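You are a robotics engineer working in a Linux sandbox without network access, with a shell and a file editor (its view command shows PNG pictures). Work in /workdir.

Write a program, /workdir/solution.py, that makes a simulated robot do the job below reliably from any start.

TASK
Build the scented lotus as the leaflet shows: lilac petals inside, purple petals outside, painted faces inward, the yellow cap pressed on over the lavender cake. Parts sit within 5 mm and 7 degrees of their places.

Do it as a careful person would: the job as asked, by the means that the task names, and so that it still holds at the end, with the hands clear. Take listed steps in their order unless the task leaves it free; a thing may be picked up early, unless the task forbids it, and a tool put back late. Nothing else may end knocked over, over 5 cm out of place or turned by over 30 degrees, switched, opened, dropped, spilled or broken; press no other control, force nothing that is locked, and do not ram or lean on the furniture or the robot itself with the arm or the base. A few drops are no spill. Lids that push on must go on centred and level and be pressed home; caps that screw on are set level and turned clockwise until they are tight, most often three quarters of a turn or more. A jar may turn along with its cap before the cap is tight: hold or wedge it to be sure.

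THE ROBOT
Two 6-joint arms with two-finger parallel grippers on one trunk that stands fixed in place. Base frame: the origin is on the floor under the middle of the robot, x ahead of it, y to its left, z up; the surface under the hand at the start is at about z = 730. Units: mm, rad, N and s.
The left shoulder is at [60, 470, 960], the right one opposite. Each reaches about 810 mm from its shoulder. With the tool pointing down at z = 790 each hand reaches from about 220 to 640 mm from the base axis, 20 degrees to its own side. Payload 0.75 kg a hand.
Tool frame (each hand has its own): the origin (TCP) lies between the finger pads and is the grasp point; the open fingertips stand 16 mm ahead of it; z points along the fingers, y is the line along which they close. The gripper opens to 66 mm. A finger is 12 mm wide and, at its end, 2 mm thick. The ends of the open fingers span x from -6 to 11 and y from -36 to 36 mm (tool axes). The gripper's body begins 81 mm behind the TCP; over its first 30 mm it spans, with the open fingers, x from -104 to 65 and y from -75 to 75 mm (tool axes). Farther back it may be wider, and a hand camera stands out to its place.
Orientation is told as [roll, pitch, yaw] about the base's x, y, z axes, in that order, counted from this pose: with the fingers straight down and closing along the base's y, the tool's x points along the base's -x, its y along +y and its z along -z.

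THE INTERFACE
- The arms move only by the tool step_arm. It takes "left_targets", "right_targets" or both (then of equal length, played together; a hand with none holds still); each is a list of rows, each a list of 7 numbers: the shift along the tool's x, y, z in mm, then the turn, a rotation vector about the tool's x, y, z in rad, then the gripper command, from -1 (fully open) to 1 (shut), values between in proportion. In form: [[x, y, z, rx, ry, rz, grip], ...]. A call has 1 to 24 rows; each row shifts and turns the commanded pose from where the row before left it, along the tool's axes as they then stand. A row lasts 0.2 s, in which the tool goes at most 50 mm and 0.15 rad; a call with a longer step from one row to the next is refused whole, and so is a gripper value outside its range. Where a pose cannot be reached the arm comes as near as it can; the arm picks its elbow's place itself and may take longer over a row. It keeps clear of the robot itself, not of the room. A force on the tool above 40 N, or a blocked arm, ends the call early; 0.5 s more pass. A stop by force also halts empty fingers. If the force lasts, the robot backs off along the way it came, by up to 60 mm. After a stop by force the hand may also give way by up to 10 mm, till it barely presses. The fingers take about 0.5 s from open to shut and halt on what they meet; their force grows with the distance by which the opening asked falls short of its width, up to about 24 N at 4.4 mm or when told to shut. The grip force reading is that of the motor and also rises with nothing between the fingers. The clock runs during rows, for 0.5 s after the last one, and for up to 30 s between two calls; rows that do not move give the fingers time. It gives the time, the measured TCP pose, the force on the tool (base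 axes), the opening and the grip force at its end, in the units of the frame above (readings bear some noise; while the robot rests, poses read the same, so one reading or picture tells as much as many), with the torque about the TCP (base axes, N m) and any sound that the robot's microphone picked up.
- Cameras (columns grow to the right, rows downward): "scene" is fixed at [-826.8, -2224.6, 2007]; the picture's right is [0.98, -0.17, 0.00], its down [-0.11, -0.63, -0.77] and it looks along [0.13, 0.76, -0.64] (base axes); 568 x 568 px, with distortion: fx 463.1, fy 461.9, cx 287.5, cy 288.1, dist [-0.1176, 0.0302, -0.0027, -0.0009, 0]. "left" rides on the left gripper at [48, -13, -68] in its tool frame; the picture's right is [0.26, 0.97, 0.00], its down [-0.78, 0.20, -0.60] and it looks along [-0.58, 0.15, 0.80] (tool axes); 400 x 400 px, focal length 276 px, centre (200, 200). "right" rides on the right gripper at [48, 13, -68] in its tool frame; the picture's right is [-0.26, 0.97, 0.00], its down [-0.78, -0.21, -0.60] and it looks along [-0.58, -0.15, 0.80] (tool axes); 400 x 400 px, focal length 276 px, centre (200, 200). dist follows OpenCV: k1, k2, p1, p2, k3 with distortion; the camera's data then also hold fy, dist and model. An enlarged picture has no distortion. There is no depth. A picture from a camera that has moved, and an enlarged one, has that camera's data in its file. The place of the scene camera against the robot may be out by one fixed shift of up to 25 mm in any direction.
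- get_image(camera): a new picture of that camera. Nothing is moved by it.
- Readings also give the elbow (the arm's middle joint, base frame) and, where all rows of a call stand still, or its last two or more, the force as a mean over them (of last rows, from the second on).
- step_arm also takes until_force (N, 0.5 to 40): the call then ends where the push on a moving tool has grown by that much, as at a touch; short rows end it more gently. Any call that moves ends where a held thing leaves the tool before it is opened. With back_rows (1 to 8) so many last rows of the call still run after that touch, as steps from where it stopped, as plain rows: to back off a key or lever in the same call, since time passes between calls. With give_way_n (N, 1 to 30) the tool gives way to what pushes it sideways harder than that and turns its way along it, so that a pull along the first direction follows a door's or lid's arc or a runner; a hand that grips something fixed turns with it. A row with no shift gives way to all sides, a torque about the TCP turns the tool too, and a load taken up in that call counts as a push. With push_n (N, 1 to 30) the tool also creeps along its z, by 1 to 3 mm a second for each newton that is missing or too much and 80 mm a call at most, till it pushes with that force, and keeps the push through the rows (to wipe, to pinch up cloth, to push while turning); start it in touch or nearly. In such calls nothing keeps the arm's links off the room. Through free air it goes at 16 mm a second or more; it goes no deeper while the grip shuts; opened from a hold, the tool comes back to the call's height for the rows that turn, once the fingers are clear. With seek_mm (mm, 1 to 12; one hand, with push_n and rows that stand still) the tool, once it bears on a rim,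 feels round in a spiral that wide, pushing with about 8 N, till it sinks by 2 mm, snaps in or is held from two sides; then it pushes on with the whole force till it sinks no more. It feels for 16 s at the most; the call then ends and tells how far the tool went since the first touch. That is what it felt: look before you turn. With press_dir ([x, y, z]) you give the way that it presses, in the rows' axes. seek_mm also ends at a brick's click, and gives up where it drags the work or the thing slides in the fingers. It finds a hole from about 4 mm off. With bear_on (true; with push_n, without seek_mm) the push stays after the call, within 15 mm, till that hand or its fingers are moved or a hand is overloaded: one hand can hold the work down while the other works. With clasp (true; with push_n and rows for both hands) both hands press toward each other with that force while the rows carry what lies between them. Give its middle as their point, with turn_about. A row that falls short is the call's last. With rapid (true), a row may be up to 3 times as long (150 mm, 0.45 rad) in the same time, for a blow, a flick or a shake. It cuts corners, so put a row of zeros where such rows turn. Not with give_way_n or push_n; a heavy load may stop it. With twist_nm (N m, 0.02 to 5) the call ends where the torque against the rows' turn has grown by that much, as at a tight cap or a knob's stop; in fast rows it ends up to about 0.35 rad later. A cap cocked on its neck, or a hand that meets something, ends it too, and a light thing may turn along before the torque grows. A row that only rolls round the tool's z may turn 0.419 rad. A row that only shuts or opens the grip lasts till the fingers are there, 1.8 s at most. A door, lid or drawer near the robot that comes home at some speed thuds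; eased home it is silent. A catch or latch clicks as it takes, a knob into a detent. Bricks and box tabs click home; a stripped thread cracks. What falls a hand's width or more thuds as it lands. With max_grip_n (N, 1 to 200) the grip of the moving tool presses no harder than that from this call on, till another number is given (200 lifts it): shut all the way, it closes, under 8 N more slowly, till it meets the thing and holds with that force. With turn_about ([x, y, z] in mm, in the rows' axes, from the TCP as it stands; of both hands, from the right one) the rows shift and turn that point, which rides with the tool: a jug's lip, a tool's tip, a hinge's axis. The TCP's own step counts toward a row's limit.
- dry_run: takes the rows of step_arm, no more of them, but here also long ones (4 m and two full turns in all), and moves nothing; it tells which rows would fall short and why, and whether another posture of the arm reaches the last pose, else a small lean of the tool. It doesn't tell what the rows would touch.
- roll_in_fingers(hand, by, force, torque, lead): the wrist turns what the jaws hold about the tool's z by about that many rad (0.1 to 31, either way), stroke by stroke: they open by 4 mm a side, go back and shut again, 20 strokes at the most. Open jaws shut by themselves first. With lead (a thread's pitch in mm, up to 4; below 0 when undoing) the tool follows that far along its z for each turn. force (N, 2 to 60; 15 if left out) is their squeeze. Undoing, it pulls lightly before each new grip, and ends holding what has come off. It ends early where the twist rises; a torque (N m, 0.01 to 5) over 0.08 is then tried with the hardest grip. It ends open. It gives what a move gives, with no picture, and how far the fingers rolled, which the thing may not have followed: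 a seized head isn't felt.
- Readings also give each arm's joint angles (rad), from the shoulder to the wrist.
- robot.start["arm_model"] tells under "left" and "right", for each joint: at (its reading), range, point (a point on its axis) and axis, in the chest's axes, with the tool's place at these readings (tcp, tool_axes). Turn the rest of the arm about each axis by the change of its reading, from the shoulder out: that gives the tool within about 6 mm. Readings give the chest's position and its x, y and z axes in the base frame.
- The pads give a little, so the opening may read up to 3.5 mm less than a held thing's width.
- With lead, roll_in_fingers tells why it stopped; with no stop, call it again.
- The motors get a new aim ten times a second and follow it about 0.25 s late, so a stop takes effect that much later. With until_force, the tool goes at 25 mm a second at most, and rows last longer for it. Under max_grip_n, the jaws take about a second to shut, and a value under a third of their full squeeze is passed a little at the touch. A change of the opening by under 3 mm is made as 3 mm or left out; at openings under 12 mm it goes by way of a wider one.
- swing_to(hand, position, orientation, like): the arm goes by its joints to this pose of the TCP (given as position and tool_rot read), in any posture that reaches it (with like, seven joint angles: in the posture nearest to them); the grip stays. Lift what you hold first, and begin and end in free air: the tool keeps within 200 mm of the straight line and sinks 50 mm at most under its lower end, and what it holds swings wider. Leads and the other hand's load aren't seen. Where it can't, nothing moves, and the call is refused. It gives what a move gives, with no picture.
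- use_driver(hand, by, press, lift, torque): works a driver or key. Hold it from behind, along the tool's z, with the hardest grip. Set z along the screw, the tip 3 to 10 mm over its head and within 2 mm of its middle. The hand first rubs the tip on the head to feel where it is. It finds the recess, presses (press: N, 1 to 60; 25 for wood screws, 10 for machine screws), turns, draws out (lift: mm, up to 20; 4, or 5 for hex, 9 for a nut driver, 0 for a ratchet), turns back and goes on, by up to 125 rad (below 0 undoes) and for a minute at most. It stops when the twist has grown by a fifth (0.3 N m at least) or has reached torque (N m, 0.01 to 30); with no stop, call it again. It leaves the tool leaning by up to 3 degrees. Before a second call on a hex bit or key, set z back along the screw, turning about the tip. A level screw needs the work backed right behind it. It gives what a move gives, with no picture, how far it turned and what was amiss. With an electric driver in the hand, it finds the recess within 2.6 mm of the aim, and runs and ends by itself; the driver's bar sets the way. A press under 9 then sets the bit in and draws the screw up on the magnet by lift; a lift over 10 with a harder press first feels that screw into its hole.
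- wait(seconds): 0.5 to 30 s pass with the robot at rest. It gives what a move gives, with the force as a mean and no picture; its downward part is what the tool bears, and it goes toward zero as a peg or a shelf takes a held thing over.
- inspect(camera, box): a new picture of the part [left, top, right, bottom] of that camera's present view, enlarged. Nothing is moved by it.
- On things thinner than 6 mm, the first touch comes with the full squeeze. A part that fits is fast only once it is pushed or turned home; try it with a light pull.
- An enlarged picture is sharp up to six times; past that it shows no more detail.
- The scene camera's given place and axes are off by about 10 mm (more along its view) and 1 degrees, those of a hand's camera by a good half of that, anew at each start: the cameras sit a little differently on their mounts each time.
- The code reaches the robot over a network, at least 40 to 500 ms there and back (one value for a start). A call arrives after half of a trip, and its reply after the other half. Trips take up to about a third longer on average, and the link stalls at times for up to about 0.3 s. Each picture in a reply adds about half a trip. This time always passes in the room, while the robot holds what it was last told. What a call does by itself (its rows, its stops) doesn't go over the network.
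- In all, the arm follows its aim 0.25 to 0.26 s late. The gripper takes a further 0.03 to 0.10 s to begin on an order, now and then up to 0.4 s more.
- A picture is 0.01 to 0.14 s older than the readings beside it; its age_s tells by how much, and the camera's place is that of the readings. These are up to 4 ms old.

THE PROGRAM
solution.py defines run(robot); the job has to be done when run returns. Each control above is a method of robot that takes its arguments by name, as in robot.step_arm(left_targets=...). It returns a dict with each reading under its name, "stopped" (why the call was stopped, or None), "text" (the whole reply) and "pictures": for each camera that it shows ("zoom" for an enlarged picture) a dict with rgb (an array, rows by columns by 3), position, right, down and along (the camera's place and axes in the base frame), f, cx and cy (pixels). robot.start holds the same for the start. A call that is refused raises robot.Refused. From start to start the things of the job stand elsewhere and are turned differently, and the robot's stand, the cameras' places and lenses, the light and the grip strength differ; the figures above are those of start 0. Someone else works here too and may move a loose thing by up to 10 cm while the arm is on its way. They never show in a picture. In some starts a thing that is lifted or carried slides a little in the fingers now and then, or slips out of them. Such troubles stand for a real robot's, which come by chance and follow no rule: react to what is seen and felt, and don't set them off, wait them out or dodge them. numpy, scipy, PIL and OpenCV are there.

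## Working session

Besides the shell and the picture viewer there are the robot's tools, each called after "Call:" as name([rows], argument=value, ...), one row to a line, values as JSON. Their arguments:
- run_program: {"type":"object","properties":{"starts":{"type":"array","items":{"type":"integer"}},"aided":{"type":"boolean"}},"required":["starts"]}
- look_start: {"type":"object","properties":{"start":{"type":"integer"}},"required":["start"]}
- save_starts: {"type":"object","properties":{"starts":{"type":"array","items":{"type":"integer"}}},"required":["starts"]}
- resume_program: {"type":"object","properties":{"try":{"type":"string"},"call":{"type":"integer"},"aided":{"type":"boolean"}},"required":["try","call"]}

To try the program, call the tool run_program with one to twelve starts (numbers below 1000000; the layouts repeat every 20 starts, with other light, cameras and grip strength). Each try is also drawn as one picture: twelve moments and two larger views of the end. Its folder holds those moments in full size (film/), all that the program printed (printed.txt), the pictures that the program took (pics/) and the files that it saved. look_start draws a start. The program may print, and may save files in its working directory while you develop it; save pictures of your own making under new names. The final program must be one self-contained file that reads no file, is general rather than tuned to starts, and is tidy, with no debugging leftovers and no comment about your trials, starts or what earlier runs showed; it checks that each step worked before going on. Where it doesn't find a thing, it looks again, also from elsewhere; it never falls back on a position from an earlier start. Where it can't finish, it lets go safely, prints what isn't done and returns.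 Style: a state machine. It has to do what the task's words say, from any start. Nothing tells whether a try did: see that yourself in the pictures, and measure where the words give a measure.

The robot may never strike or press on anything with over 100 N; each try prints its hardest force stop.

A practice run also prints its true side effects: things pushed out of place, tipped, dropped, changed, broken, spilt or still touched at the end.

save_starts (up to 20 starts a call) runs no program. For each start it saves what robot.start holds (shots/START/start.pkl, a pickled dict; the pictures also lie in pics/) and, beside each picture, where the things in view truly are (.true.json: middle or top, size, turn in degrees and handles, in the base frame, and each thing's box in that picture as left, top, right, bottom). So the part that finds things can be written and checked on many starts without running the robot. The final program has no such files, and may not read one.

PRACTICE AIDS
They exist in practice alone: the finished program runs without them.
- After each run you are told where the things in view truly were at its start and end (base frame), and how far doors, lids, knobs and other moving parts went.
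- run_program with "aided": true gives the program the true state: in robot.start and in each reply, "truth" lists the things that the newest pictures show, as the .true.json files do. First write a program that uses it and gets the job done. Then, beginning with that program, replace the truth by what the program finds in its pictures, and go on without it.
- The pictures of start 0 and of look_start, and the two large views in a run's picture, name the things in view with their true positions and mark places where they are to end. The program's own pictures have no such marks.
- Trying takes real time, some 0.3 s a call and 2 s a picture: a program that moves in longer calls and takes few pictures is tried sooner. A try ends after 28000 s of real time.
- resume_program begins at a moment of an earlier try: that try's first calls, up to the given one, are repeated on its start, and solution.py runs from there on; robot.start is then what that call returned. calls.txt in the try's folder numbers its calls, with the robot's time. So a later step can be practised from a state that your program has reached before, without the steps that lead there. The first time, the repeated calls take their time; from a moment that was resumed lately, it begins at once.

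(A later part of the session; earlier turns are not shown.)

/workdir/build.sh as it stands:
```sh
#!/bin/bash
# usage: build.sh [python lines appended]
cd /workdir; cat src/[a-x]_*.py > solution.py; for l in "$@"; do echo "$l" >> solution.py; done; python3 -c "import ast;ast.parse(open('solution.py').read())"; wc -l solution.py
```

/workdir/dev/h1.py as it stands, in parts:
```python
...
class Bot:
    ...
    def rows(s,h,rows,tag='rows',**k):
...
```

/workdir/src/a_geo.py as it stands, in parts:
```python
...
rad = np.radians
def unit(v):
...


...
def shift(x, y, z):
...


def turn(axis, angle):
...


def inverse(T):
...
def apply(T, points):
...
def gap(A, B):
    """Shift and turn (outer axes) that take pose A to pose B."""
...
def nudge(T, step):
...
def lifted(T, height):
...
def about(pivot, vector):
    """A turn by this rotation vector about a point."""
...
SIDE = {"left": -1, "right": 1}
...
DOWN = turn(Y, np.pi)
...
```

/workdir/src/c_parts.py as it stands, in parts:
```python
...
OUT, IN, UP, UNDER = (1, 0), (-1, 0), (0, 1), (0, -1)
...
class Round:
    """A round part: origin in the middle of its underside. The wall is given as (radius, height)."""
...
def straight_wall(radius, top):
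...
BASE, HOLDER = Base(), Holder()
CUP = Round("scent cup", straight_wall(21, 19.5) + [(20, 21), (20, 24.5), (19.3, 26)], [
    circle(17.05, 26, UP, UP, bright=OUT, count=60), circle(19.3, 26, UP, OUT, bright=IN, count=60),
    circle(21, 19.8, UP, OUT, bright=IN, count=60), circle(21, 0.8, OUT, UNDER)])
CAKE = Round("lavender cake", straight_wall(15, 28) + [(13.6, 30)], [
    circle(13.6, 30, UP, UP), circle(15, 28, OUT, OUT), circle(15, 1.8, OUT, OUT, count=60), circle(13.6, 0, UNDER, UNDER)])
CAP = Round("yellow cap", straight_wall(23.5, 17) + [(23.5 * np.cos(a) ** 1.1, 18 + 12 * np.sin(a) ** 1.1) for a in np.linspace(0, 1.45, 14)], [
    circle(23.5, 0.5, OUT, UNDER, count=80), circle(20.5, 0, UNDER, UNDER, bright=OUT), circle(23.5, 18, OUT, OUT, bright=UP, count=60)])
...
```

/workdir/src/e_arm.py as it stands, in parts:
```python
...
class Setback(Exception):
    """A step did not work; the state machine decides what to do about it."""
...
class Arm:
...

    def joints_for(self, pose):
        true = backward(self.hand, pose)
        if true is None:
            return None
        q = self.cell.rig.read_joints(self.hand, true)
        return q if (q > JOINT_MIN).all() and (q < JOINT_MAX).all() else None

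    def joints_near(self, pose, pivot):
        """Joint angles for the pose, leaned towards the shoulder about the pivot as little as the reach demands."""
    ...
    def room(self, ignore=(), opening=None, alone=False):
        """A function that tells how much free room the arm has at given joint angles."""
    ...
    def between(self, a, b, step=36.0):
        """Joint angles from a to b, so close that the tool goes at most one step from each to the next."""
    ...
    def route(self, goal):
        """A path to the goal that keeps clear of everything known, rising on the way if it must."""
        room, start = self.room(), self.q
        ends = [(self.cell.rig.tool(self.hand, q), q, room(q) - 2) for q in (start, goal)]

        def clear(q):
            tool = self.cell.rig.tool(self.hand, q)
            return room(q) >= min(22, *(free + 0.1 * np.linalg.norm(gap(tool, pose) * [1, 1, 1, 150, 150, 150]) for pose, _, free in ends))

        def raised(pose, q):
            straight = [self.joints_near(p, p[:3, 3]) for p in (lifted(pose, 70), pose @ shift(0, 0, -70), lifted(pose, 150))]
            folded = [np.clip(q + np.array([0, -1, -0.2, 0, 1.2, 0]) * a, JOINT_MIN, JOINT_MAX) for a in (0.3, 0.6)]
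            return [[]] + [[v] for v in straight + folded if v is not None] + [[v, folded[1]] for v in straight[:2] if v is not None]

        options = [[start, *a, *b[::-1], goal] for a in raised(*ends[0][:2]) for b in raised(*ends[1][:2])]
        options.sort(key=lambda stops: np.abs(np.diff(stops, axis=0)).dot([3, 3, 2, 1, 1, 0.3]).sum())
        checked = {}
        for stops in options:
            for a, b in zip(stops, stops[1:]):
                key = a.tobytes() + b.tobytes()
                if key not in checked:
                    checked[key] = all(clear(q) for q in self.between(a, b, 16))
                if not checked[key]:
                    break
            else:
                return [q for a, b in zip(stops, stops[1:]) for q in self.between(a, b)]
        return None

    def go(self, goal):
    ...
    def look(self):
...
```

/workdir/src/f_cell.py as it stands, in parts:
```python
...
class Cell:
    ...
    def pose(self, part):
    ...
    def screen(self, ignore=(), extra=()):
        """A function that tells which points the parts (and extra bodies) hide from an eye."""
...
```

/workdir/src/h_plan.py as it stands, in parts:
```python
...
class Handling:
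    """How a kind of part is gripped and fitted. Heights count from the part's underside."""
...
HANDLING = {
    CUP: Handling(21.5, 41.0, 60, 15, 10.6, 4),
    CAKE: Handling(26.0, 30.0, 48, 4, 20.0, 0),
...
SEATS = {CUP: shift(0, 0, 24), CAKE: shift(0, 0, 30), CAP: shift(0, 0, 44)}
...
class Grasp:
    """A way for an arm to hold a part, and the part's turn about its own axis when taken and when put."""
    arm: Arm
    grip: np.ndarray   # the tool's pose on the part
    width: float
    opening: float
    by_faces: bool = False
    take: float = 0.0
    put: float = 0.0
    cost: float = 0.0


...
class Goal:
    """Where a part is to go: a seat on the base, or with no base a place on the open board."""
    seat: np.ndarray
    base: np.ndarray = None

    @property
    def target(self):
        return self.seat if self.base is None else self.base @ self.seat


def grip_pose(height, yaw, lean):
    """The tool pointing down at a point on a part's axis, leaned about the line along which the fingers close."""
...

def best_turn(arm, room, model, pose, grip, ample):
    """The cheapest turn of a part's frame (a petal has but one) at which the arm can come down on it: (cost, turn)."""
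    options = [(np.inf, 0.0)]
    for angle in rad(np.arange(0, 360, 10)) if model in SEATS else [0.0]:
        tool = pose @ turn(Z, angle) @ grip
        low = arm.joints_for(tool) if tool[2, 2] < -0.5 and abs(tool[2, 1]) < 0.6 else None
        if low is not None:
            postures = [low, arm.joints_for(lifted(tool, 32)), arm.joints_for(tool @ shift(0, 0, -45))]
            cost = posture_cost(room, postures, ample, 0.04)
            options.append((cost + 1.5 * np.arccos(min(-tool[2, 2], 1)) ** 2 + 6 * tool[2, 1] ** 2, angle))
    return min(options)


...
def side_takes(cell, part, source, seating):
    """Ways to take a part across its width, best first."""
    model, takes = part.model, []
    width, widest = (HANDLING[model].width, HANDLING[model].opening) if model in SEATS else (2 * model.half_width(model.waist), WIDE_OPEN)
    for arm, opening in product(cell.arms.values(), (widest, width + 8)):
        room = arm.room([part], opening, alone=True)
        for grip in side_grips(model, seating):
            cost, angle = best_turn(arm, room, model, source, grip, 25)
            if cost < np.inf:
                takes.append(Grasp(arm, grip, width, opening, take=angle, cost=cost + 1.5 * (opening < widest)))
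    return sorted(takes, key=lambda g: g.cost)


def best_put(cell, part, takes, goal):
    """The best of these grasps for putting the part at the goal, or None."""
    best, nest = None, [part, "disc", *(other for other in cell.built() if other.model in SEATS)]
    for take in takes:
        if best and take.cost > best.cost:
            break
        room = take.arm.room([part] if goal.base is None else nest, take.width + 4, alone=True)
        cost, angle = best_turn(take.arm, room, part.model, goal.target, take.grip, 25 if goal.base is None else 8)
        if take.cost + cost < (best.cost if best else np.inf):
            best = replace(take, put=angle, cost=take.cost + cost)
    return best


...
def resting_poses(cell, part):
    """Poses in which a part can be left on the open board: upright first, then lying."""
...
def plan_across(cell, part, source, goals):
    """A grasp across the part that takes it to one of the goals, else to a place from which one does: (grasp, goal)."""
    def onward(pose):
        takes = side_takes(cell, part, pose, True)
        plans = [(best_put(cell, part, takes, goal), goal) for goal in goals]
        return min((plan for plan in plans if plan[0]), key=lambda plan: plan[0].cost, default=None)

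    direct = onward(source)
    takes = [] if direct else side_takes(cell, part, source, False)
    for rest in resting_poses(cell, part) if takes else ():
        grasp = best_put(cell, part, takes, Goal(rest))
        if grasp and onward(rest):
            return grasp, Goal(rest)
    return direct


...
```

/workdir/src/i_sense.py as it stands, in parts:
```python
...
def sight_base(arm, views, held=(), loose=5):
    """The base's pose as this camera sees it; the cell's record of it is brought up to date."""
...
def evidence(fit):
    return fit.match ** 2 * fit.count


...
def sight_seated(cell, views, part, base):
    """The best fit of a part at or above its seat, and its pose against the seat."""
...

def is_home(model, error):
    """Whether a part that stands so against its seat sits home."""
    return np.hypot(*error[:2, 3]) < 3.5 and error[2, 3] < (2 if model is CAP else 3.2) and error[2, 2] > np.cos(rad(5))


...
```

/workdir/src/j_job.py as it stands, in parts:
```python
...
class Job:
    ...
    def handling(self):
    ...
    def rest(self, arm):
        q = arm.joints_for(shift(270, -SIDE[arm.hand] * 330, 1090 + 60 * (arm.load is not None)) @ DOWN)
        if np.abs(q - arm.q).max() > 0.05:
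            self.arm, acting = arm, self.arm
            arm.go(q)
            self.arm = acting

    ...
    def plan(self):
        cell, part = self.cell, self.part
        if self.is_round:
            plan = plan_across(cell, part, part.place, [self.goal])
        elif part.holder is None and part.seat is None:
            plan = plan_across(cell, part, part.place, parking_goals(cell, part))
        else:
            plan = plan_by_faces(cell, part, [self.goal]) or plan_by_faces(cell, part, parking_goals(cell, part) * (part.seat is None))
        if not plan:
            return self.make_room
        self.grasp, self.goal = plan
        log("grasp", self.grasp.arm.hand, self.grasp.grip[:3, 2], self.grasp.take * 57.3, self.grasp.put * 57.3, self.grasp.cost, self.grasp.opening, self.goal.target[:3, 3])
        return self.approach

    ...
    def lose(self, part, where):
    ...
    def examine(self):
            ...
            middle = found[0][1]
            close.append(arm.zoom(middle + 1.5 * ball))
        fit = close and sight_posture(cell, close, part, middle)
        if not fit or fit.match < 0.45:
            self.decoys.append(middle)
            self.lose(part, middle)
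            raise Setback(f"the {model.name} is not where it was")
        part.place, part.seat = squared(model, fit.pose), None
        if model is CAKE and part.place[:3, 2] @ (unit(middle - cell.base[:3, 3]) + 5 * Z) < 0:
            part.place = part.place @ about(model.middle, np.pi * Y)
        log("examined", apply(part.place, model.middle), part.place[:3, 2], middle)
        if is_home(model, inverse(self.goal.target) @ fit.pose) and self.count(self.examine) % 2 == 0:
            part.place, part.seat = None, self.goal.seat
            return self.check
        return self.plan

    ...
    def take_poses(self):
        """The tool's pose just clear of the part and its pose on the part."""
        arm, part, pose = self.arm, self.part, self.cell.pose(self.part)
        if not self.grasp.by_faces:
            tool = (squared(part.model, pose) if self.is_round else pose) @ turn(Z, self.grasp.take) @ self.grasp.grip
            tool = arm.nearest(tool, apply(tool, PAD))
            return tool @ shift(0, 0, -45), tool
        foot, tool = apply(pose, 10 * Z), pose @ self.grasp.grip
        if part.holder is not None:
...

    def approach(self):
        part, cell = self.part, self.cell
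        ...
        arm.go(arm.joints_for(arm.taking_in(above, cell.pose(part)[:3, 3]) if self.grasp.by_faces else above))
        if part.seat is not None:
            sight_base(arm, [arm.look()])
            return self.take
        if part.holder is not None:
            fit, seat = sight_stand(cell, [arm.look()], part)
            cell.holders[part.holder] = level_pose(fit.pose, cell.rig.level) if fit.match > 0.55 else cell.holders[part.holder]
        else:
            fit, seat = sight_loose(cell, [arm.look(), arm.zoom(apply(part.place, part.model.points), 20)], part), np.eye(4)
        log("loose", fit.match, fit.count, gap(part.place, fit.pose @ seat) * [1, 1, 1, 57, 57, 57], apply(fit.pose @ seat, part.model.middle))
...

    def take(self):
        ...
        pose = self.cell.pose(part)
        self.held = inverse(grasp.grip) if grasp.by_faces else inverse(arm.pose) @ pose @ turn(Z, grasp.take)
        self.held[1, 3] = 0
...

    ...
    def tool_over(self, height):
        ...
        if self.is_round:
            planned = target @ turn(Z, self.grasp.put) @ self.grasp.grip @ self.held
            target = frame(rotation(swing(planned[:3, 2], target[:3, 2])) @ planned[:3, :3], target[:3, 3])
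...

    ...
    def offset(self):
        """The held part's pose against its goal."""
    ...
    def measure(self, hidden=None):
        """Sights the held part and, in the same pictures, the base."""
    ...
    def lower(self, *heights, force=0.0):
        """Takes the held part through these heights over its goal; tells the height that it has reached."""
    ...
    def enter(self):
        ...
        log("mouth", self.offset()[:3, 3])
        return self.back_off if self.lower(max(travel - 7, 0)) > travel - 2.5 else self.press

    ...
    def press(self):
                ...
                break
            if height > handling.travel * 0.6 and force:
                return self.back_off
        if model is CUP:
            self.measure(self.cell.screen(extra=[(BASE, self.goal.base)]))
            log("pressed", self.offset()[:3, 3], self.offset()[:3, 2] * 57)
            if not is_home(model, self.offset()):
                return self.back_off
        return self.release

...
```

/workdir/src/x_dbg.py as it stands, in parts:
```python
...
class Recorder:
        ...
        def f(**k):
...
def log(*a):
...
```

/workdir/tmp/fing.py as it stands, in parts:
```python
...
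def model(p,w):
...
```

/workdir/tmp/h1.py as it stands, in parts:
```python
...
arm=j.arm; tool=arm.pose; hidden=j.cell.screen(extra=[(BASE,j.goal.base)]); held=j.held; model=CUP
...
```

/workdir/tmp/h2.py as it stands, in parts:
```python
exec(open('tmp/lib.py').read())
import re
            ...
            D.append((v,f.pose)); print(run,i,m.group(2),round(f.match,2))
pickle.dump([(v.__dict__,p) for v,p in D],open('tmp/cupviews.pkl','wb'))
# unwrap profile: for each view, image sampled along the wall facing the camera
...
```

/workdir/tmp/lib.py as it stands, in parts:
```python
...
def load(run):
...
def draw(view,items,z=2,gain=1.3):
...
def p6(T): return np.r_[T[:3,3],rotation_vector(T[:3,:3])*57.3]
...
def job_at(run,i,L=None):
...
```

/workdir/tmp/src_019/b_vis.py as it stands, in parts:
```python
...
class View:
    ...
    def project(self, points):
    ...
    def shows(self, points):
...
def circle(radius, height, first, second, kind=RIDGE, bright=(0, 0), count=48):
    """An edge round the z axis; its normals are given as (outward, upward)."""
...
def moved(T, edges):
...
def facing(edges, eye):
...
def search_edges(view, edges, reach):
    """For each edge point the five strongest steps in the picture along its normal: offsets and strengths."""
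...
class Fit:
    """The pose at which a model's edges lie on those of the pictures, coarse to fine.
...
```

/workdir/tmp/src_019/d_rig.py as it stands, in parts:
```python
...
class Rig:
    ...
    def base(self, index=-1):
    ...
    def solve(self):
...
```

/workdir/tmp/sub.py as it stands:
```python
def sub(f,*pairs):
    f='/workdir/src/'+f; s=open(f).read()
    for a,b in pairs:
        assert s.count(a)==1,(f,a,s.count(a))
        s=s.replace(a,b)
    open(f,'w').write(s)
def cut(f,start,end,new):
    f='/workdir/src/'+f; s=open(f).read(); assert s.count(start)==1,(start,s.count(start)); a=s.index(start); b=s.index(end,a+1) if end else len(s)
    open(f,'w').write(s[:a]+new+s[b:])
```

View /workdir/tmp/m.png

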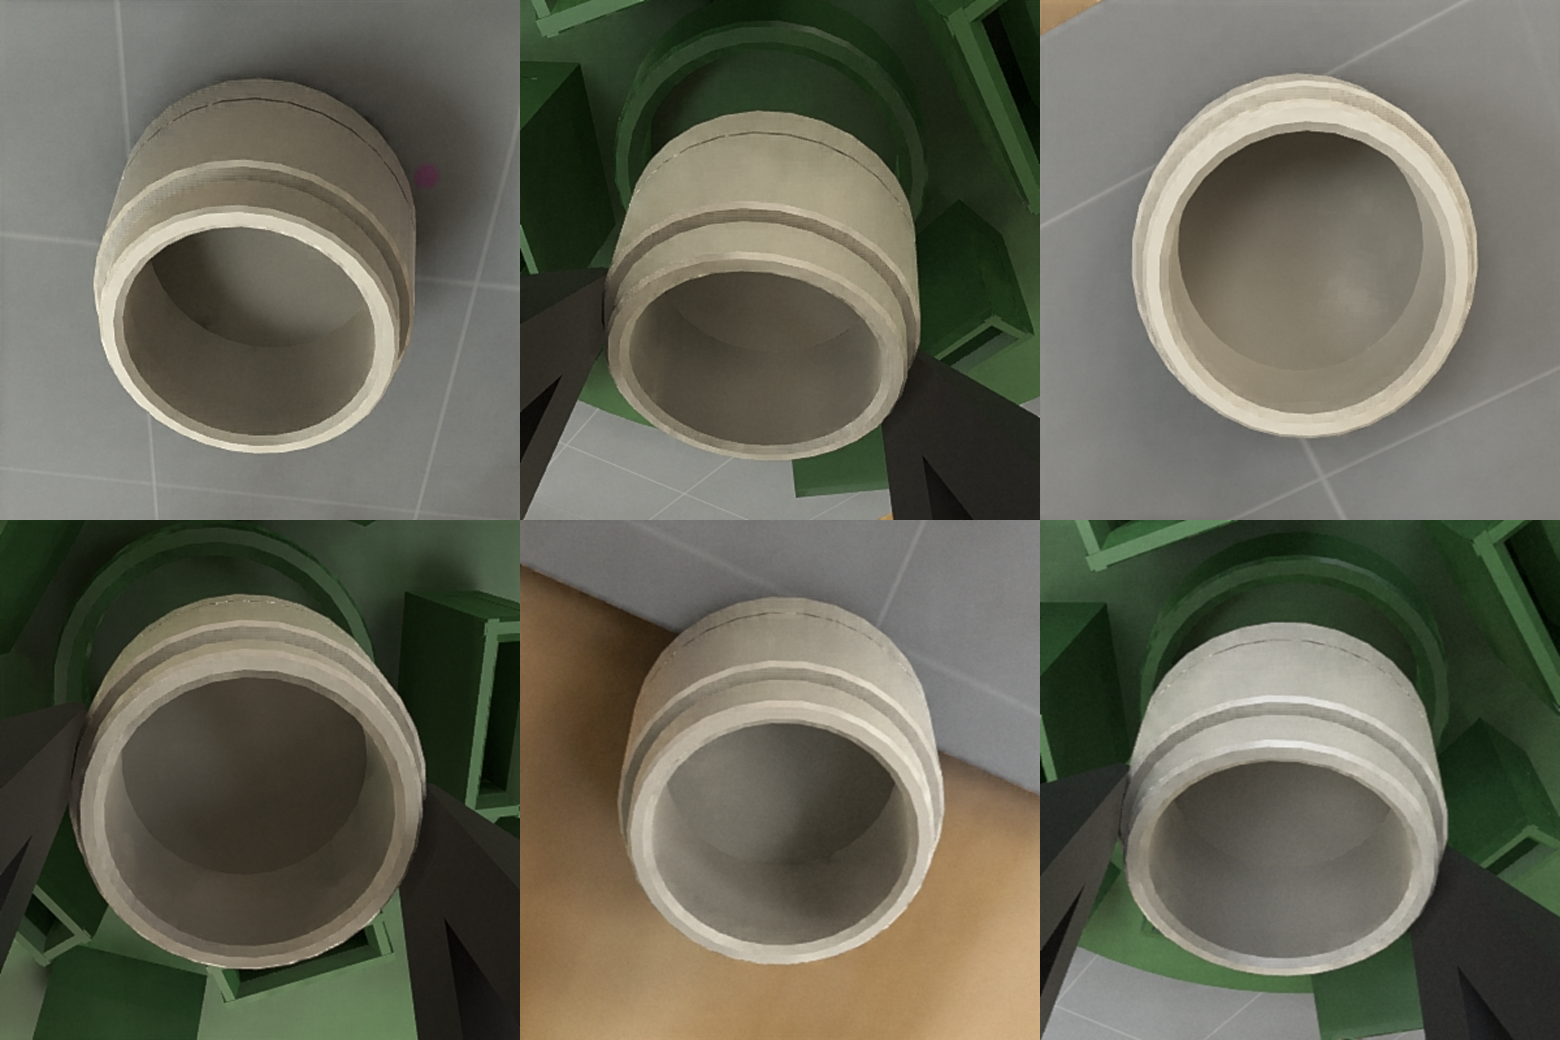

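```bash
cd /workdir && cat > tmp/h3.py <<'E'
exec(open('tmp/lib.py').read())
D=[]
for d,p in pickle.load(open('tmp/cupviews.pkl','rb')):
    v=object.__new__(View); v.__dict__.update(d); D.append([v,p])
SIDEWAYS=(0.97,0.25)
names='bottom shoulder shoulder_in bead chamfer_out top_out top_in bore floor'.split()
P=np.array([[21,0.],[21,20],[19.6,20],[20.4,22],[20.2,25],[19.3,26],[17.2,26],[16,25],[16,6]])
N=[(OUT,OUT,(0,0)),(OUT,OUT,UP),(OUT,OUT,OUT),(OUT,OUT,UP),((.7,.7),OUT,(0,0)),(UP,UP,(0,0)),(UP,UP,(0,0)),((-.6,.8),IN,(0,0)),(IN,IN,(0,0))]
class M:
    def __init__(s,P): s.P=P; s.r=Round('c',straight_wall(21,19.5),[circle(r,z,a,b,bright=br,count=60) for (r,z),(a,b,br) in zip(P[:8],N)])
    def edges(s,eye): return s.r.edges(eye)
for it in range(12):
    m=M(P); rows=[]; rhs=[]; n=len(D); mt=[]
    for k,d in enumerate(D):
        v=d[0]; f=Fit([v],m,d[1],[4,4,4,.05,.05,.01],[.5,.3,.2,.2] if it<1 else [.2,.2],None,4); d[1]=f.pose; mt.append(f.match)
        eye=apply(inverse(f.pose),v.eye)
        for c in range(8):
            e=facing(circle(*P[c],N[c][0],N[c][1],bright=N[c][2],count=60),eye); out=unit(e[:,:3]*[1,1,0])@f.pose[:3,:3].T; e=moved(f.pose,e); ok=v.shows(e[:,:3]); e=e[ok]; out=out[ok]
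            if len(e)<3: continue
            nor,off,st=search_edges(v,e,4); w=st*np.exp(-.5*(off/1.8)**2); b=w.argmax(1); o=off[np.arange(len(e)),b]; w=w.max(1); w=w/(w+2)
            px=v.project(e[:,:3]); J=lambda dv:((v.project(e[:,:3]+.01*dv)-px)*nor).sum(1)/.01
            R=np.zeros((len(e),18+6*n)); R[:,2*c]=J(out); R[:,2*c+1]=J(f.pose[:3,2])
            for a in range(3): R[:,18+6*k+a]=J(np.eye(3)[a]); R[:,21+6*k+a]=J(np.cross(np.eye(3)[a],e[:,:3]-f.pose[:3,3]))/20
            rows.append(R*w[:,None]); rhs.append(o*w)
    A=np.vstack(rows); b=np.concatenate(rhs); pr=np.r_[np.full(18,1.),np.full(6*n,.05)]; pr[[0,2,11]]=1e6
    x=np.linalg.solve(A.T@A+np.diag(pr),A.T@b); P+=x[:18].reshape(9,2)
    for k,d in enumerate(D): d[1]=nudge(d[1],x[18+6*k:24+6*k]/[1,1,1,20,20,20])
print(np.round(mt,2),np.std(b))
for nme,p in zip(names,P): print(nme,p)
cv2.imwrite('tmp/m.png',np.hstack([draw(D[k][0],[(M(P),D[k][1])],2,1.1) for k in (0,5)])[...,::-1])
E
python3 tmp/h3.py
```

```text
[0.71 0.72 0.74 0.77 0.72 0.72 0.72 0.73 0.74 0.72 0.68] 0.5885522276523482
bottom [21.    2.06]
shoulder [21.   20.15]
shoulder_in [18.83 19.87]
bead [19.12 21.01]
chamfer_out [19.64 24.94]
top_out [19.11 26.  ]
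top_in [17.05 26.61]
bore [16.11 25.45]
floor [16.  6.]
```

View /workdir/tmp/m.png

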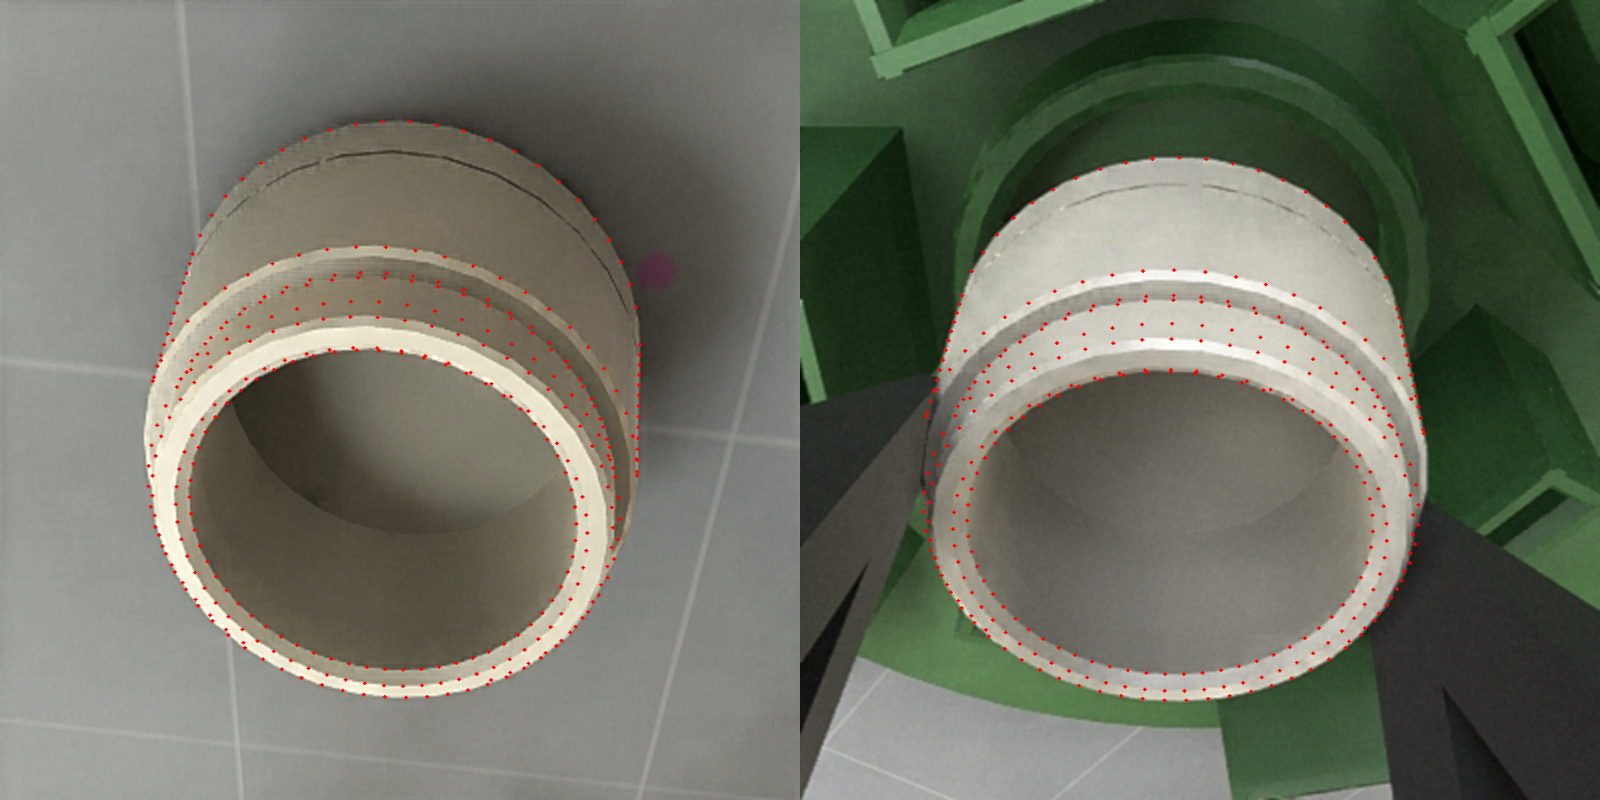

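```bash
cd /workdir && python3 - <<'E'
exec(open('tmp/sub.py').read())
cut('c_parts.py','CUP = Round(','CAKE = Round(','''CUP = Round("scent cup", straight_wall(21, 19.5) + [(19.2, 20.5), (19.2, 23), (19.2, 25.2), (17.5, 26)], [
    circle(16.1, 24.85, (-0.6, 0.8), IN, count=60), circle(17.05, 26, UP, UP, count=60), circle(19.1, 25.4, UP, OUT, count=60),
    circle(19.1, 20.4, OUT, OUT, bright=UP), circle(21, 19.55, OUT, OUT, bright=UP, count=60), circle(21, 1.5, OUT, UNDER, count=60)])
''')
sub('i_sense.py',('    return fit.match ** 2 * fit.count','    return (fit.match - 0.4) * np.sqrt(fit.count)'))
sub('h_plan.py',('Handling(21.5, 41.0, 60, 15, 10.6, 4)','Handling(18.5, 42.0, 60, 15, 10.6, 4)'))
E
cat > tmp/h4.py <<'E'
exec(open('tmp/lib.py').read())
for d,p in pickle.load(open('tmp/cupviews.pkl','rb')):
    v=object.__new__(View); v.__dict__.update(d)
    f=Fit([v],CUP,p,[4,4,4,.05,.05,.01],[2,1,.7,.5,.3,.3],None,4); print(round(f.match,2),f.count,gap(np.eye(4),inverse(p)@f.pose)*[1,1,1,57,57,57], (v.pose[:3,:3].T@gap(p,f.pose)[:3]))
run='022_start112'; L=load(run); j=job_at(run,95,L); arm=j.grasp.arm; j.arm=arm
above=j.take_poses()[0]; goal=arm.joints_for(above); room=arm.room(); print(arm.q,goal,room(arm.q),room(goal),arm.opening,p6(above), arm.route(goal) is None)
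for p in (lifted(above,70),above@shift(0,0,-70),lifted(above,150)):
    q=arm.joints_near(p,p[:3,3]); print(q,[round(room(x)) for x in np.linspace(goal,q,10)] if q is not None else None)
E
python3 tmp/h4.py; python3 tmp/h1.py | head -3
```

```text
0.79 359 [ 0.22  1.    1.61 -0.31  0.54  0.  ] [ 0.13  0.82 -1.71]
0.77 288 [-0.52  0.01  0.78  1.09 -0.27 -0.01] [ 0.08  0.38 -0.86]
0.78 320 [-0.03  0.01  0.75 -0.04 -0.02  0.  ] [ 0.03  0.31 -0.68]
0.77 295 [-0.93  0.11  0.18  1.5   1.68 -0.2 ] [ 0.34 -0.77 -0.45]
0.79 361 [ 0.26 -0.53  1.58  0.01  0.77  0.25] [-0.03  0.76 -1.51]
0.77 312 [-0.38 -0.    0.92  1.25 -0.42 -0.02] [ 0.06  0.4  -0.91]
0.79 361 [ 0.35 -0.68  1.27 -0.09  0.37  0.14] [-0.09  0.58 -1.36]
0.79 276 [-0.7  -0.08  0.81  0.84  0.09  0.01] [ 0.01  0.29 -1.03]
0.8 353 [ 0.29 -0.85  1.08 -0.11 -0.01 -0.  ] [-0.07  0.56 -1.28]
0.78 354 [0.47 1.02 1.36 0.05 0.43 0.  ] [-0.04  0.72 -1.6 ]
0.77 252 [-0.68 -0.05  0.64  0.81 -0.33  0.  ] [ 0.03  0.29 -0.89]
[-0.06  0.49  1.55  0.12  1.18 -2.12] [-0.06  0.53  1.68  0.18  1.01  1.63] 28.731081381331347 17.475139578407607 60.1 [ 486.85  469.8   811.87  132.06 -105.7     5.29] True
[-0.06  0.41  1.62  0.16  1.19  1.68] [17, 17, 17, 17, 17, 17, 17, 17, 17, 17]
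[-0.09  0.43  1.59  0.16  1.2   1.65] [17, 16, 15, 13, 12, 10, 9, 7, 6, 5]
[-0.06  0.32  1.48  0.15  1.42  1.72] [17, 17, 17, 17, 17, 17, 17, 17, 17, 17]
[-5, 0, 0.4] 0.78 483 8 [ 3.81 -0.72 -2.44  1.11 13.16 -0.27]
[0, 6, 0.4] 0.78 485 8 [ 3.8  -0.71 -2.43  1.08 13.16 -0.36]
[5, 6, 0.4] 0.78 486 8 [ 3.82 -0.72 -2.44  1.08 13.18 -0.47]
```

```bash
cd /workdir && python3 - <<'E'
exec(open('tmp/sub.py').read())
# A: the cake may be taken with either end up
sub('h_plan.py',
('''    """A way for an arm to hold a part, and the part's turn about its own axis when taken and when put."""''',
 '''    """A way for an arm to hold a part, with the turns that leave the part looking the same when taken and when put."""'''),
('''    take: float = 0.0
    put: float = 0.0
''','''    take: np.ndarray = None
    put: np.ndarray = None
'''),
('''def best_turn(arm, room, model, pose, grip, ample):
    """The cheapest turn of a part's frame (a petal has but one) at which the arm can come down on it: (cost, turn)."""
    options = [(np.inf, 0.0)]
    for angle in rad(np.arange(0, 360, 10)) if model in SEATS else [0.0]:
        tool = pose @ turn(Z, angle) @ grip
''','''def symmetries(model):
    """The turns after which a part looks the same."""
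    spins = [turn(Z, rad(a)) for a in range(0, 360, 10 if model in SEATS else 360)]
    return spins + [about(model.middle, np.pi * Y) @ spin for spin in spins if model is CAKE]


def best_turn(arm, room, turns, pose, grip, ample):
    """The cheapest of a part's turns at which the arm can come down on it: (cost, turn)."""
    options = [(np.inf, None)]
    for spin in turns:
        tool = pose @ spin @ grip
'''),
('''6 * tool[2, 1] ** 2, angle))
    return min(options)''','''6 * tool[2, 1] ** 2, spin))
    return min(options, key=lambda option: option[0])'''),
('''    model, takes = part.model, []
''','''    model, takes, turns = part.model, [], symmetries(part.model)
'''),
('''            cost, angle = best_turn(arm, room, model, source, grip, 25)''','''            cost, spin = best_turn(arm, room, turns, source, grip, 25)'''),
('take=angle, cost','take=spin, cost'),
('''        cost, angle = best_turn(take.arm, room, part.model, goal.target, take.grip,''','''        cost, spin = best_turn(take.arm, room, turns, goal.target, take.grip,'''),
('put=angle, cost','put=spin, cost'),
('''    for take in takes:
        if best and''','''    turns = [spin for spin in symmetries(part.model) if spin[2, 2] > 0]
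    for take in takes:
        if best and'''),
('''    for rest in resting_poses(cell, part) if takes else ():
        grasp = best_put(cell, part, takes, Goal(rest))
''','''    for rest in resting_poses(cell, part) if takes else ():
        if np.linalg.norm(apply(rest, part.model.middle) - apply(source, part.model.middle)) < 25 and abs(rest[:3, 2] @ source[:3, 2]) > 0.95:
            continue
        grasp = best_put(cell, part, takes, Goal(rest))
'''))
sub('j_job.py',
('''        if model is CAKE and part.place[:3, 2] @ (unit(middle - cell.base[:3, 3]) + 5 * Z) < 0:
            part.place = part.place @ about(model.middle, np.pi * Y)
''','''        if model is CAKE and part.place[2, 2] < 0:
            part.place = part.place @ about(model.middle, np.pi * Y)
'''),
('''is_home(model, inverse(self.goal.target) @ fit.pose) and''','''is_home(model, inverse(self.goal.target) @ part.place) and'''),
('@ turn(Z, self.grasp.take) @ self.grasp.grip','@ self.grasp.take @ self.grasp.grip'),
('@ pose @ turn(Z, grasp.take)','@ pose @ grasp.take'),
('target @ turn(Z, self.grasp.put) @','target @ self.grasp.put @'),
('self.grasp.take * 57.3, self.grasp.put * 57.3, ',''),
# B: rest posture belongs to the arm
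('''        q = arm.joints_for(shift(270, -SIDE[arm.hand] * 330, 1090 + 60 * (arm.load is not None)) @ DOWN)
        if np.abs(q - arm.q).max() > 0.05:
            self.arm, acting = arm, self.arm
            arm.go(q)
''','''        if np.abs(arm.resting - arm.q).max() > 0.05:
            self.arm, acting = arm, self.arm
            arm.go(arm.resting)
'''),
# C: entry checks
('''        return self.back_off if self.lower(max(travel - 7, 0)) > travel - 2.5 else self.press''',
 '''        return self.back_off if self.lower(max(travel - 8, 0)) > max(travel - 4.5, 3.5) else self.press'''),
('''            if height > handling.travel * 0.6 and force:
                return self.back_off
        if model is CUP:
            self.measure(self.cell.screen(extra=[(BASE, self.goal.base)]))
            log("pressed", self.offset()[:3, 3], self.offset()[:3, 2] * 57)
            if not is_home(model, self.offset()):
                return self.back_off
        return self.release''','''            if height > handling.travel * 0.6 and force or np.hypot(*self.offset()[:2, 3]) > 7:
                return self.back_off
        if model not in (CAKE, CAP):
            self.measure(self.cell.screen(extra=[(BASE, self.goal.base)]))
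            log("pressed", self.offset()[:3, 3], self.offset()[:3, 2] * 57)
            if not is_home(model, self.offset(), 1 if model is CUP else 1.8):
                return self.back_off
        return self.release'''),
# D: parked petal is looked at before it is taken
('''        if part.seat is not None:
            sight_base(arm, [arm.look()])
            return self.take
        if part.holder is not None:''','''        if part.seat is not None:
            views = [arm.look()]
            fit, error = sight_seated(cell, views, part, sight_base(arm, views))
            if fit.match < 0.5:
                self.lose(part, cell.pose(part)[:3, 3])
                raise Setback(f"the {part.model.name} is not in its socket")
            return self.take
        if part.holder is not None:'''))
sub('i_sense.py',
('''def is_home(model, error):
    """Whether a part that stands so against its seat sits home."""
    return np.hypot(*error[:2, 3]) < 3.5 and error[2, 3] < (2 if model is CAP else 3.2) and error[2, 2] > np.cos(rad(5))''',
'''def is_home(model, error, slack=1.0):
    """Whether a part that stands so against its seat sits home."""
    return np.hypot(*error[:2, 3]) < 3.5 * slack and error[2, 3] < (2 if model is CAP else 3.6) * slack and error[2, 2] > np.cos(rad(5.5) * slack)'''))
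sub('e_arm.py',
('''    def joints_for(self, pose):''','''    @property
    def resting(self):
        """The posture in which the arm waits, high up and on its own side."""
        return self.joints_for(shift(270, -SIDE[self.hand] * 330, 1090 + 60 * (self.load is not None)) @ DOWN)

    def joints_for(self, pose):'''),
('''        options = [[start, *a, *b[::-1], goal] for a in raised(*ends[0][:2]) for b in raised(*ends[1][:2])]''',
'''        detour = [np.r_[self.resting[:5], q[5]] for q in (start, goal)]
        options = [[start, *a, *via, *b[::-1], goal] for a, via, b in product(raised(*ends[0][:2]), ([], detour), raised(*ends[1][:2]))]'''))
E
./build.sh; python3 tmp/h4.py | tail -4 | head -1; cat tmp/plan1.py
```

```text
2281 solution.py
0.79 276 [-0.7  -0.08  0.81  0.84  0.09  0.01] [ 0.01  0.29 -1.03]
exec(open('/workdir/tmp/lib.py').read())
import time
LAY={0:((455,189),(514,219),(329,-321)),1:((314,340),(349,220),(465,-132)),2:((506,282),(584,333),(472,-75)),3:((288,85),(363,182),(575,-206)),4:((394,392),(509,197),(460,-181)),5:((596,365),(446,266),(382,-109)),6:((518,260),(654,215),(562,186)),7:((329,434),(593,223),(550,-208)),8:((361,367),(593,341),(295,4)),9:((399,386),(495,474),(450,-136)),10:((351,226),(317,29),(563,-154)),11:((347,142),(419,289),(582,-189)),12:((485,452),(498,228),(449,-197)),13:((522,252),(304,-32),(403,-139)),14:((525,261),(730,375),(589,-140)),15:((581,316),(504,431),(477,-169)),16:((353,-134),(539,278),(362,-347)),17:((455,505),(588,440),(313,-8)),18:((362,400),(556,298),(371,-134)),19:((517,263),(400,200),(563,-192))}
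OFF={2:(50,50),11:(50,50),5:(0,50),7:(0,50),6:(100,0),14:(100,0),9:(50,0),17:(50,100)}
def lying(m,p,a,roll=0): return shift(*p)@turn(Z,a)@turn(Y,np.pi/2)@turn(Z,roll)@shift(*-m.middle)
def mk(s):
    c=Cell(FakeRobot(pickle.load(open('shots/0/start.pkl','rb')))); c.unseen=0
    o=np.array([*OFF.get(s,(0,0)),0]); c.base=shift(*(o+[465,30,739])); c.lay_out(c.base[:3,3])
    for p,x in zip(c.parts,LAY[s]): p.place=shift(*x,739)
    if s in(9,14): c.parts[1].place=lying(CAKE,(*LAY[s][1],745),rad(84 if s==9 else 6))
    for i in range(5): c.add_petal(LILAC,shift(*(o+[307+60*i,255+37*i,743]))); c.add_petal(PURPLE,shift(*(o+[306+60*i,-195-37*i,743])))
    return c
def tell(c,p,pl):
    if not pl: return 'NONE'
    g,goal=pl; q=g.arm.joints_for(c.pose(p)@turn(Z,g.take)@g.grip)
    return f'{g.arm.hand[0]} lean {np.degrees(np.arctan2(-g.grip[0,2],-g.grip[2,2])):3.0f} op {g.opening:.0f} cost {g.cost:.1f} room {g.arm.room([p],g.opening,True)(q):2.0f}'+('' if goal.base is not None else f' relay {goal.seat[:3,3].round()} {goal.seat[:3,2].round(1)}')
if __name__=='__main__':
  for s in range(20):
    c=mk(s); out=[]; t0=time.time()
    for p in c.parts[:3]:
        goal=Goal(SEATS[p.model],c.base); pl=plan_across(c,p,p.place,[goal]); out.append(tell(c,p,pl))
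        if not pl:
            k=c.parts[7]; g,to=plan_by_faces(c,k,parking_goals(c,k)[::2]); k.place=k.holder=None; k.seat=to.seat; out.append(f'park {to.seat[:2,3]} {g.cost:.1f}'); out.append(tell(c,p,plan_across(c,p,p.place,[goal])))
        p.seat=SEATS[p.model]; p.fitted=True
    print(s,*out,round(time.time()-t0,1),sep=' | ')Traceback (most recent call last):
  File "/workdir/tmp/h4.py", line 6, in <module>
    above=j.take_poses()[0]; goal=arm.joints_for(above); room=arm.room(); print(arm.q,goal,room(arm.q),room(goal),arm.opening,p6(above), arm.route(goal) is None)
          ~~~~~~~~~~~~^^
  File "/workdir/src/j_job.py", line 332, in take_poses
    tool = (squared(part.model, pose) if self.is_round else pose) @ self.grasp.take @ self.grasp.grip
           ~~~~~~~~~~~~~~~~~~~~~~~~~~~~~~~~~~~~~~~~~~~~~~~~~~~~~~~^~~~~~~~~~~~~~~~~
ValueError: matmul: Input operand 1 does not have enough dimensions (has 0, gufunc core with signature (n?,k),(k,m?)->(n?,m?) requires 1)
```

```bash
cd /workdir && python3 - <<'E'
exec(open('tmp/sub.py').read())
sub('j_job.py',('> max(travel - 4.5, 3.5) else','> 0.77 * travel else'))
E
sed -i 's/turn(Z,g.take)/g.take/' tmp/plan1.py; sed -i 's/^above=j.take_poses/j.grasp.take=turn(Z,j.grasp.take); above=j.take_poses/' tmp/h4.py; python3 tmp/h4.py | tail -4 | head -1; python3 tmp/plan1.py; grep -A14 "enter yellow" runs/022_start112/trace.txt | head -24 | cut -c1-150; ./build.sh
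```

```text
[-0.06  0.49  1.55  0.12  1.18 -2.12] [-0.06  0.53  1.68  0.18  1.01  1.63] 28.731081381331347 17.475139578407607 60.1 [ 486.85  469.8   811.87  132.06 -105.7     5.29] True
0 | l lean -10 op 60 cost 1.2 room 21 | l lean -10 op 48 cost 0.1 room 28 | r lean -20 op 66 cost 1.4 room 14 | 11.7
1 | l lean  10 op 60 cost 2.2 room 17 | l lean -28 op 48 cost 1.2 room 20 | r lean -20 op 66 cost 1.3 room 14 | 10.9
2 | l lean  10 op 60 cost 1.2 room 20 | l lean -10 op 48 cost 0.1 room 24 | l lean -36 op 66 cost 3.2 room 10 | 10.5
3 | l lean  10 op 60 cost 1.2 room 20 | l lean  10 op 48 cost 0.2 room 28 | r lean -20 op 66 cost 1.2 room 14 | 11.0
4 | l lean -20 op 60 cost 1.7 room 18 | l lean -10 op 48 cost 0.1 room 28 | r lean -20 op 66 cost 1.3 room 14 | 11.7
5 | l lean -20 op 60 cost 2.4 room 12 | l lean  -0 op 48 cost 0.0 room 29 | l lean  28 op 66 cost 2.1 room 13 | 11.4
6 | l lean -28 op 60 cost 3.4 room 14 | l lean -28 op 48 cost 0.8 room 27 | l lean -28 op 66 cost 1.8 room 14 | 7.7
7 | l lean -10 op 60 cost 1.3 room 21 | l lean  10 op 48 cost 0.4 room 21 | r lean  28 op 66 cost 4.1 room  6 | 8.1
8 | l lean  10 op 60 cost 2.2 room 17 | l lean -10 op 48 cost 1.5 room 13 | l lean -10 op 66 cost 0.7 room 15 | 10.1
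9 | l lean -20 op 60 cost 1.6 room 20 | l lean -90 op 48 cost 2.0 room  9 relay [540. 230. 754.] [1. 0. 0.] | r lean  28 op 66 cost 1.9 room 13 | 9.0
10 | l lean -28 op 60 cost 2.4 room 19 | l lean -10 op 48 cost 0.1 room 24 | r lean -20 op 66 cost 1.2 room 14 | 10.4
11 | l lean  10 op 60 cost 1.2 room 20 | l lean  20 op 48 cost 0.9 room 17 | r lean  20 op 55 cost 6.0 room  4 relay [ 555. -120.  739.] [0. 0. 1.] | 11.6
12 | l lean  10 op 60 cost 1.4 room 19 | l lean -10 op 48 cost 0.1 room 28 | r lean  20 op 66 cost 1.3 room 14 | 9.6
13 | l lean -10 op 60 cost 1.1 room 21 | l lean -10 op 48 cost 0.1 room 28 | r lean -20 op 66 cost 1.3 room 14 | 11.5
14 | l lean -28 op 60 cost 3.6 room 14 | NONE | park [-20.5  63.1] 1.9 | l lean -120 op 38 cost 6.3 room  5 relay [390. 130. 754.] [1. 0. 0.] | r lean -36 op 66 cost 3.1 room 13 | 5.8
15 | l lean -20 op 60 cost 2.2 room 14 | l lean -28 op 48 cost 1.4 room 20 | r lean -20 op 66 cost 1.3 room 14 | 7.8
16 | r lean -20 op 60 cost 2.1 room 15 | l lean -10 op 48 cost 0.1 room 28 | r lean -20 op 66 cost 1.4 room 14 | 8.6
17 | l lean  -0 op 60 cost 1.2 room 18 | l lean -20 op 48 cost 1.2 room 16 | l lean  -0 op 66 cost 0.6 room 16 | 9.0
18 | l lean  10 op 60 cost 1.5 room 20 | l lean  10 op 48 cost 0.3 room 25 | r lean  20 op 66 cost 1.3 room 14 | 8.6
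19 | l lean -10 op 60 cost 1.1 room 21 | l lean  10 op 48 cost 0.2 room 28 | r lean -20 op 66 cost 1.2 room 14 | 7.9
239 == enter yellow cap t=479
240 lower 10.50 0.00 [-0.3  0.7 12.6] [11.6 12.7 -1.9] 45.60 None
241 mouth [ 0.8 -0.1 11.8]
242 lower 0 0.00 [1.7 0.1 3.7] [0.5 1.  6. ] 45.60 None
242 == back_off yellow cap t=485
244 == align yellow cap t=488
246 held 0.85 80 [-0.2 -0.  -0.1  0.1 -0.9  0.1]
246 base right 0.77 584 [-0.4  0.7 -1.5  0.1  0.3  0.1]
246 offset [-0.8  2.1 23. ] [ 0.7 -0.8 -0. ]
246 == enter yellow cap t=488
247 lower 10.50 0.00 [ 1.1  1.1 13.1] [ 9.9 11.7 -1.1] 45.60 None
249 mouth [ 0.1  1.3 12.7]
250 lower 0 0.00 [-0.2  3.   3.7] [3.5 4.7 5.7] 45.60 None
250 == back_off yellow cap t=495
252 == align yellow cap t=498
254 held 0.85 80 [-0.5  0.  -0.4  0.2 -1.7  0.1]
254 base right 0.78 611 [ 0.2 -0.5 -1.7  0.1  0.4 -0.1]
254 offset [-0.  -0.7 20.8] [ 1.9 -0.7 -0.2]
254 == enter yellow cap t=498
255 lower 10.50 0.00 [ 0.2  0.3 10.6] [10.6 11.9 -1.6] 45.60 None
255 mouth [ 0.2  0.3 10.6]
256 lower 0 0.00 [0.7 1.2 1.7] [1.2 2.2 3.8] 45.60 None
256 == press yellow cap t=502
257 lower -2 0 [0.5 1.4 1.3] [0.7 1.3 4.8] 45.60 None
2281 solution.py
```

```bash
cd /workdir && python3 - <<'E'
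exec(open('tmp/sub.py').read())
sub('e_arm.py',
('''        def clear(q):
            tool = self.cell.rig.tool(self.hand, q)
            return room(q) >= min(22, *(free''','''        def clear(q, ample):
            tool = self.cell.rig.tool(self.hand, q)
            return room(q) >= min(ample, *(free'''),
('''        for stops in options:
            for a, b in zip(stops, stops[1:]):
                key = a.tobytes() + b.tobytes()
                if key not in checked:
                    checked[key] = all(clear(q) for q in self.between(a, b, 16))''','''        for ample, stops in product((22, 11), options):
            for a, b in zip(stops, stops[1:]):
                key = ample, a.tobytes(), b.tobytes()
                if key not in checked:
                    checked[key] = all(clear(q, ample) for q in self.between(a, b, 16))'''))
E
python3 tmp/h4.py | tail -4 | head -1; ./build.sh
```

```text
[-0.06  0.49  1.55  0.12  1.18 -2.12] [-0.06  0.53  1.68  0.18  1.01  1.63] 28.731081381331347 17.475139578407607 60.1 [ 486.85  469.8   811.87  132.06 -105.7     5.29] False
2281 solution.py
```

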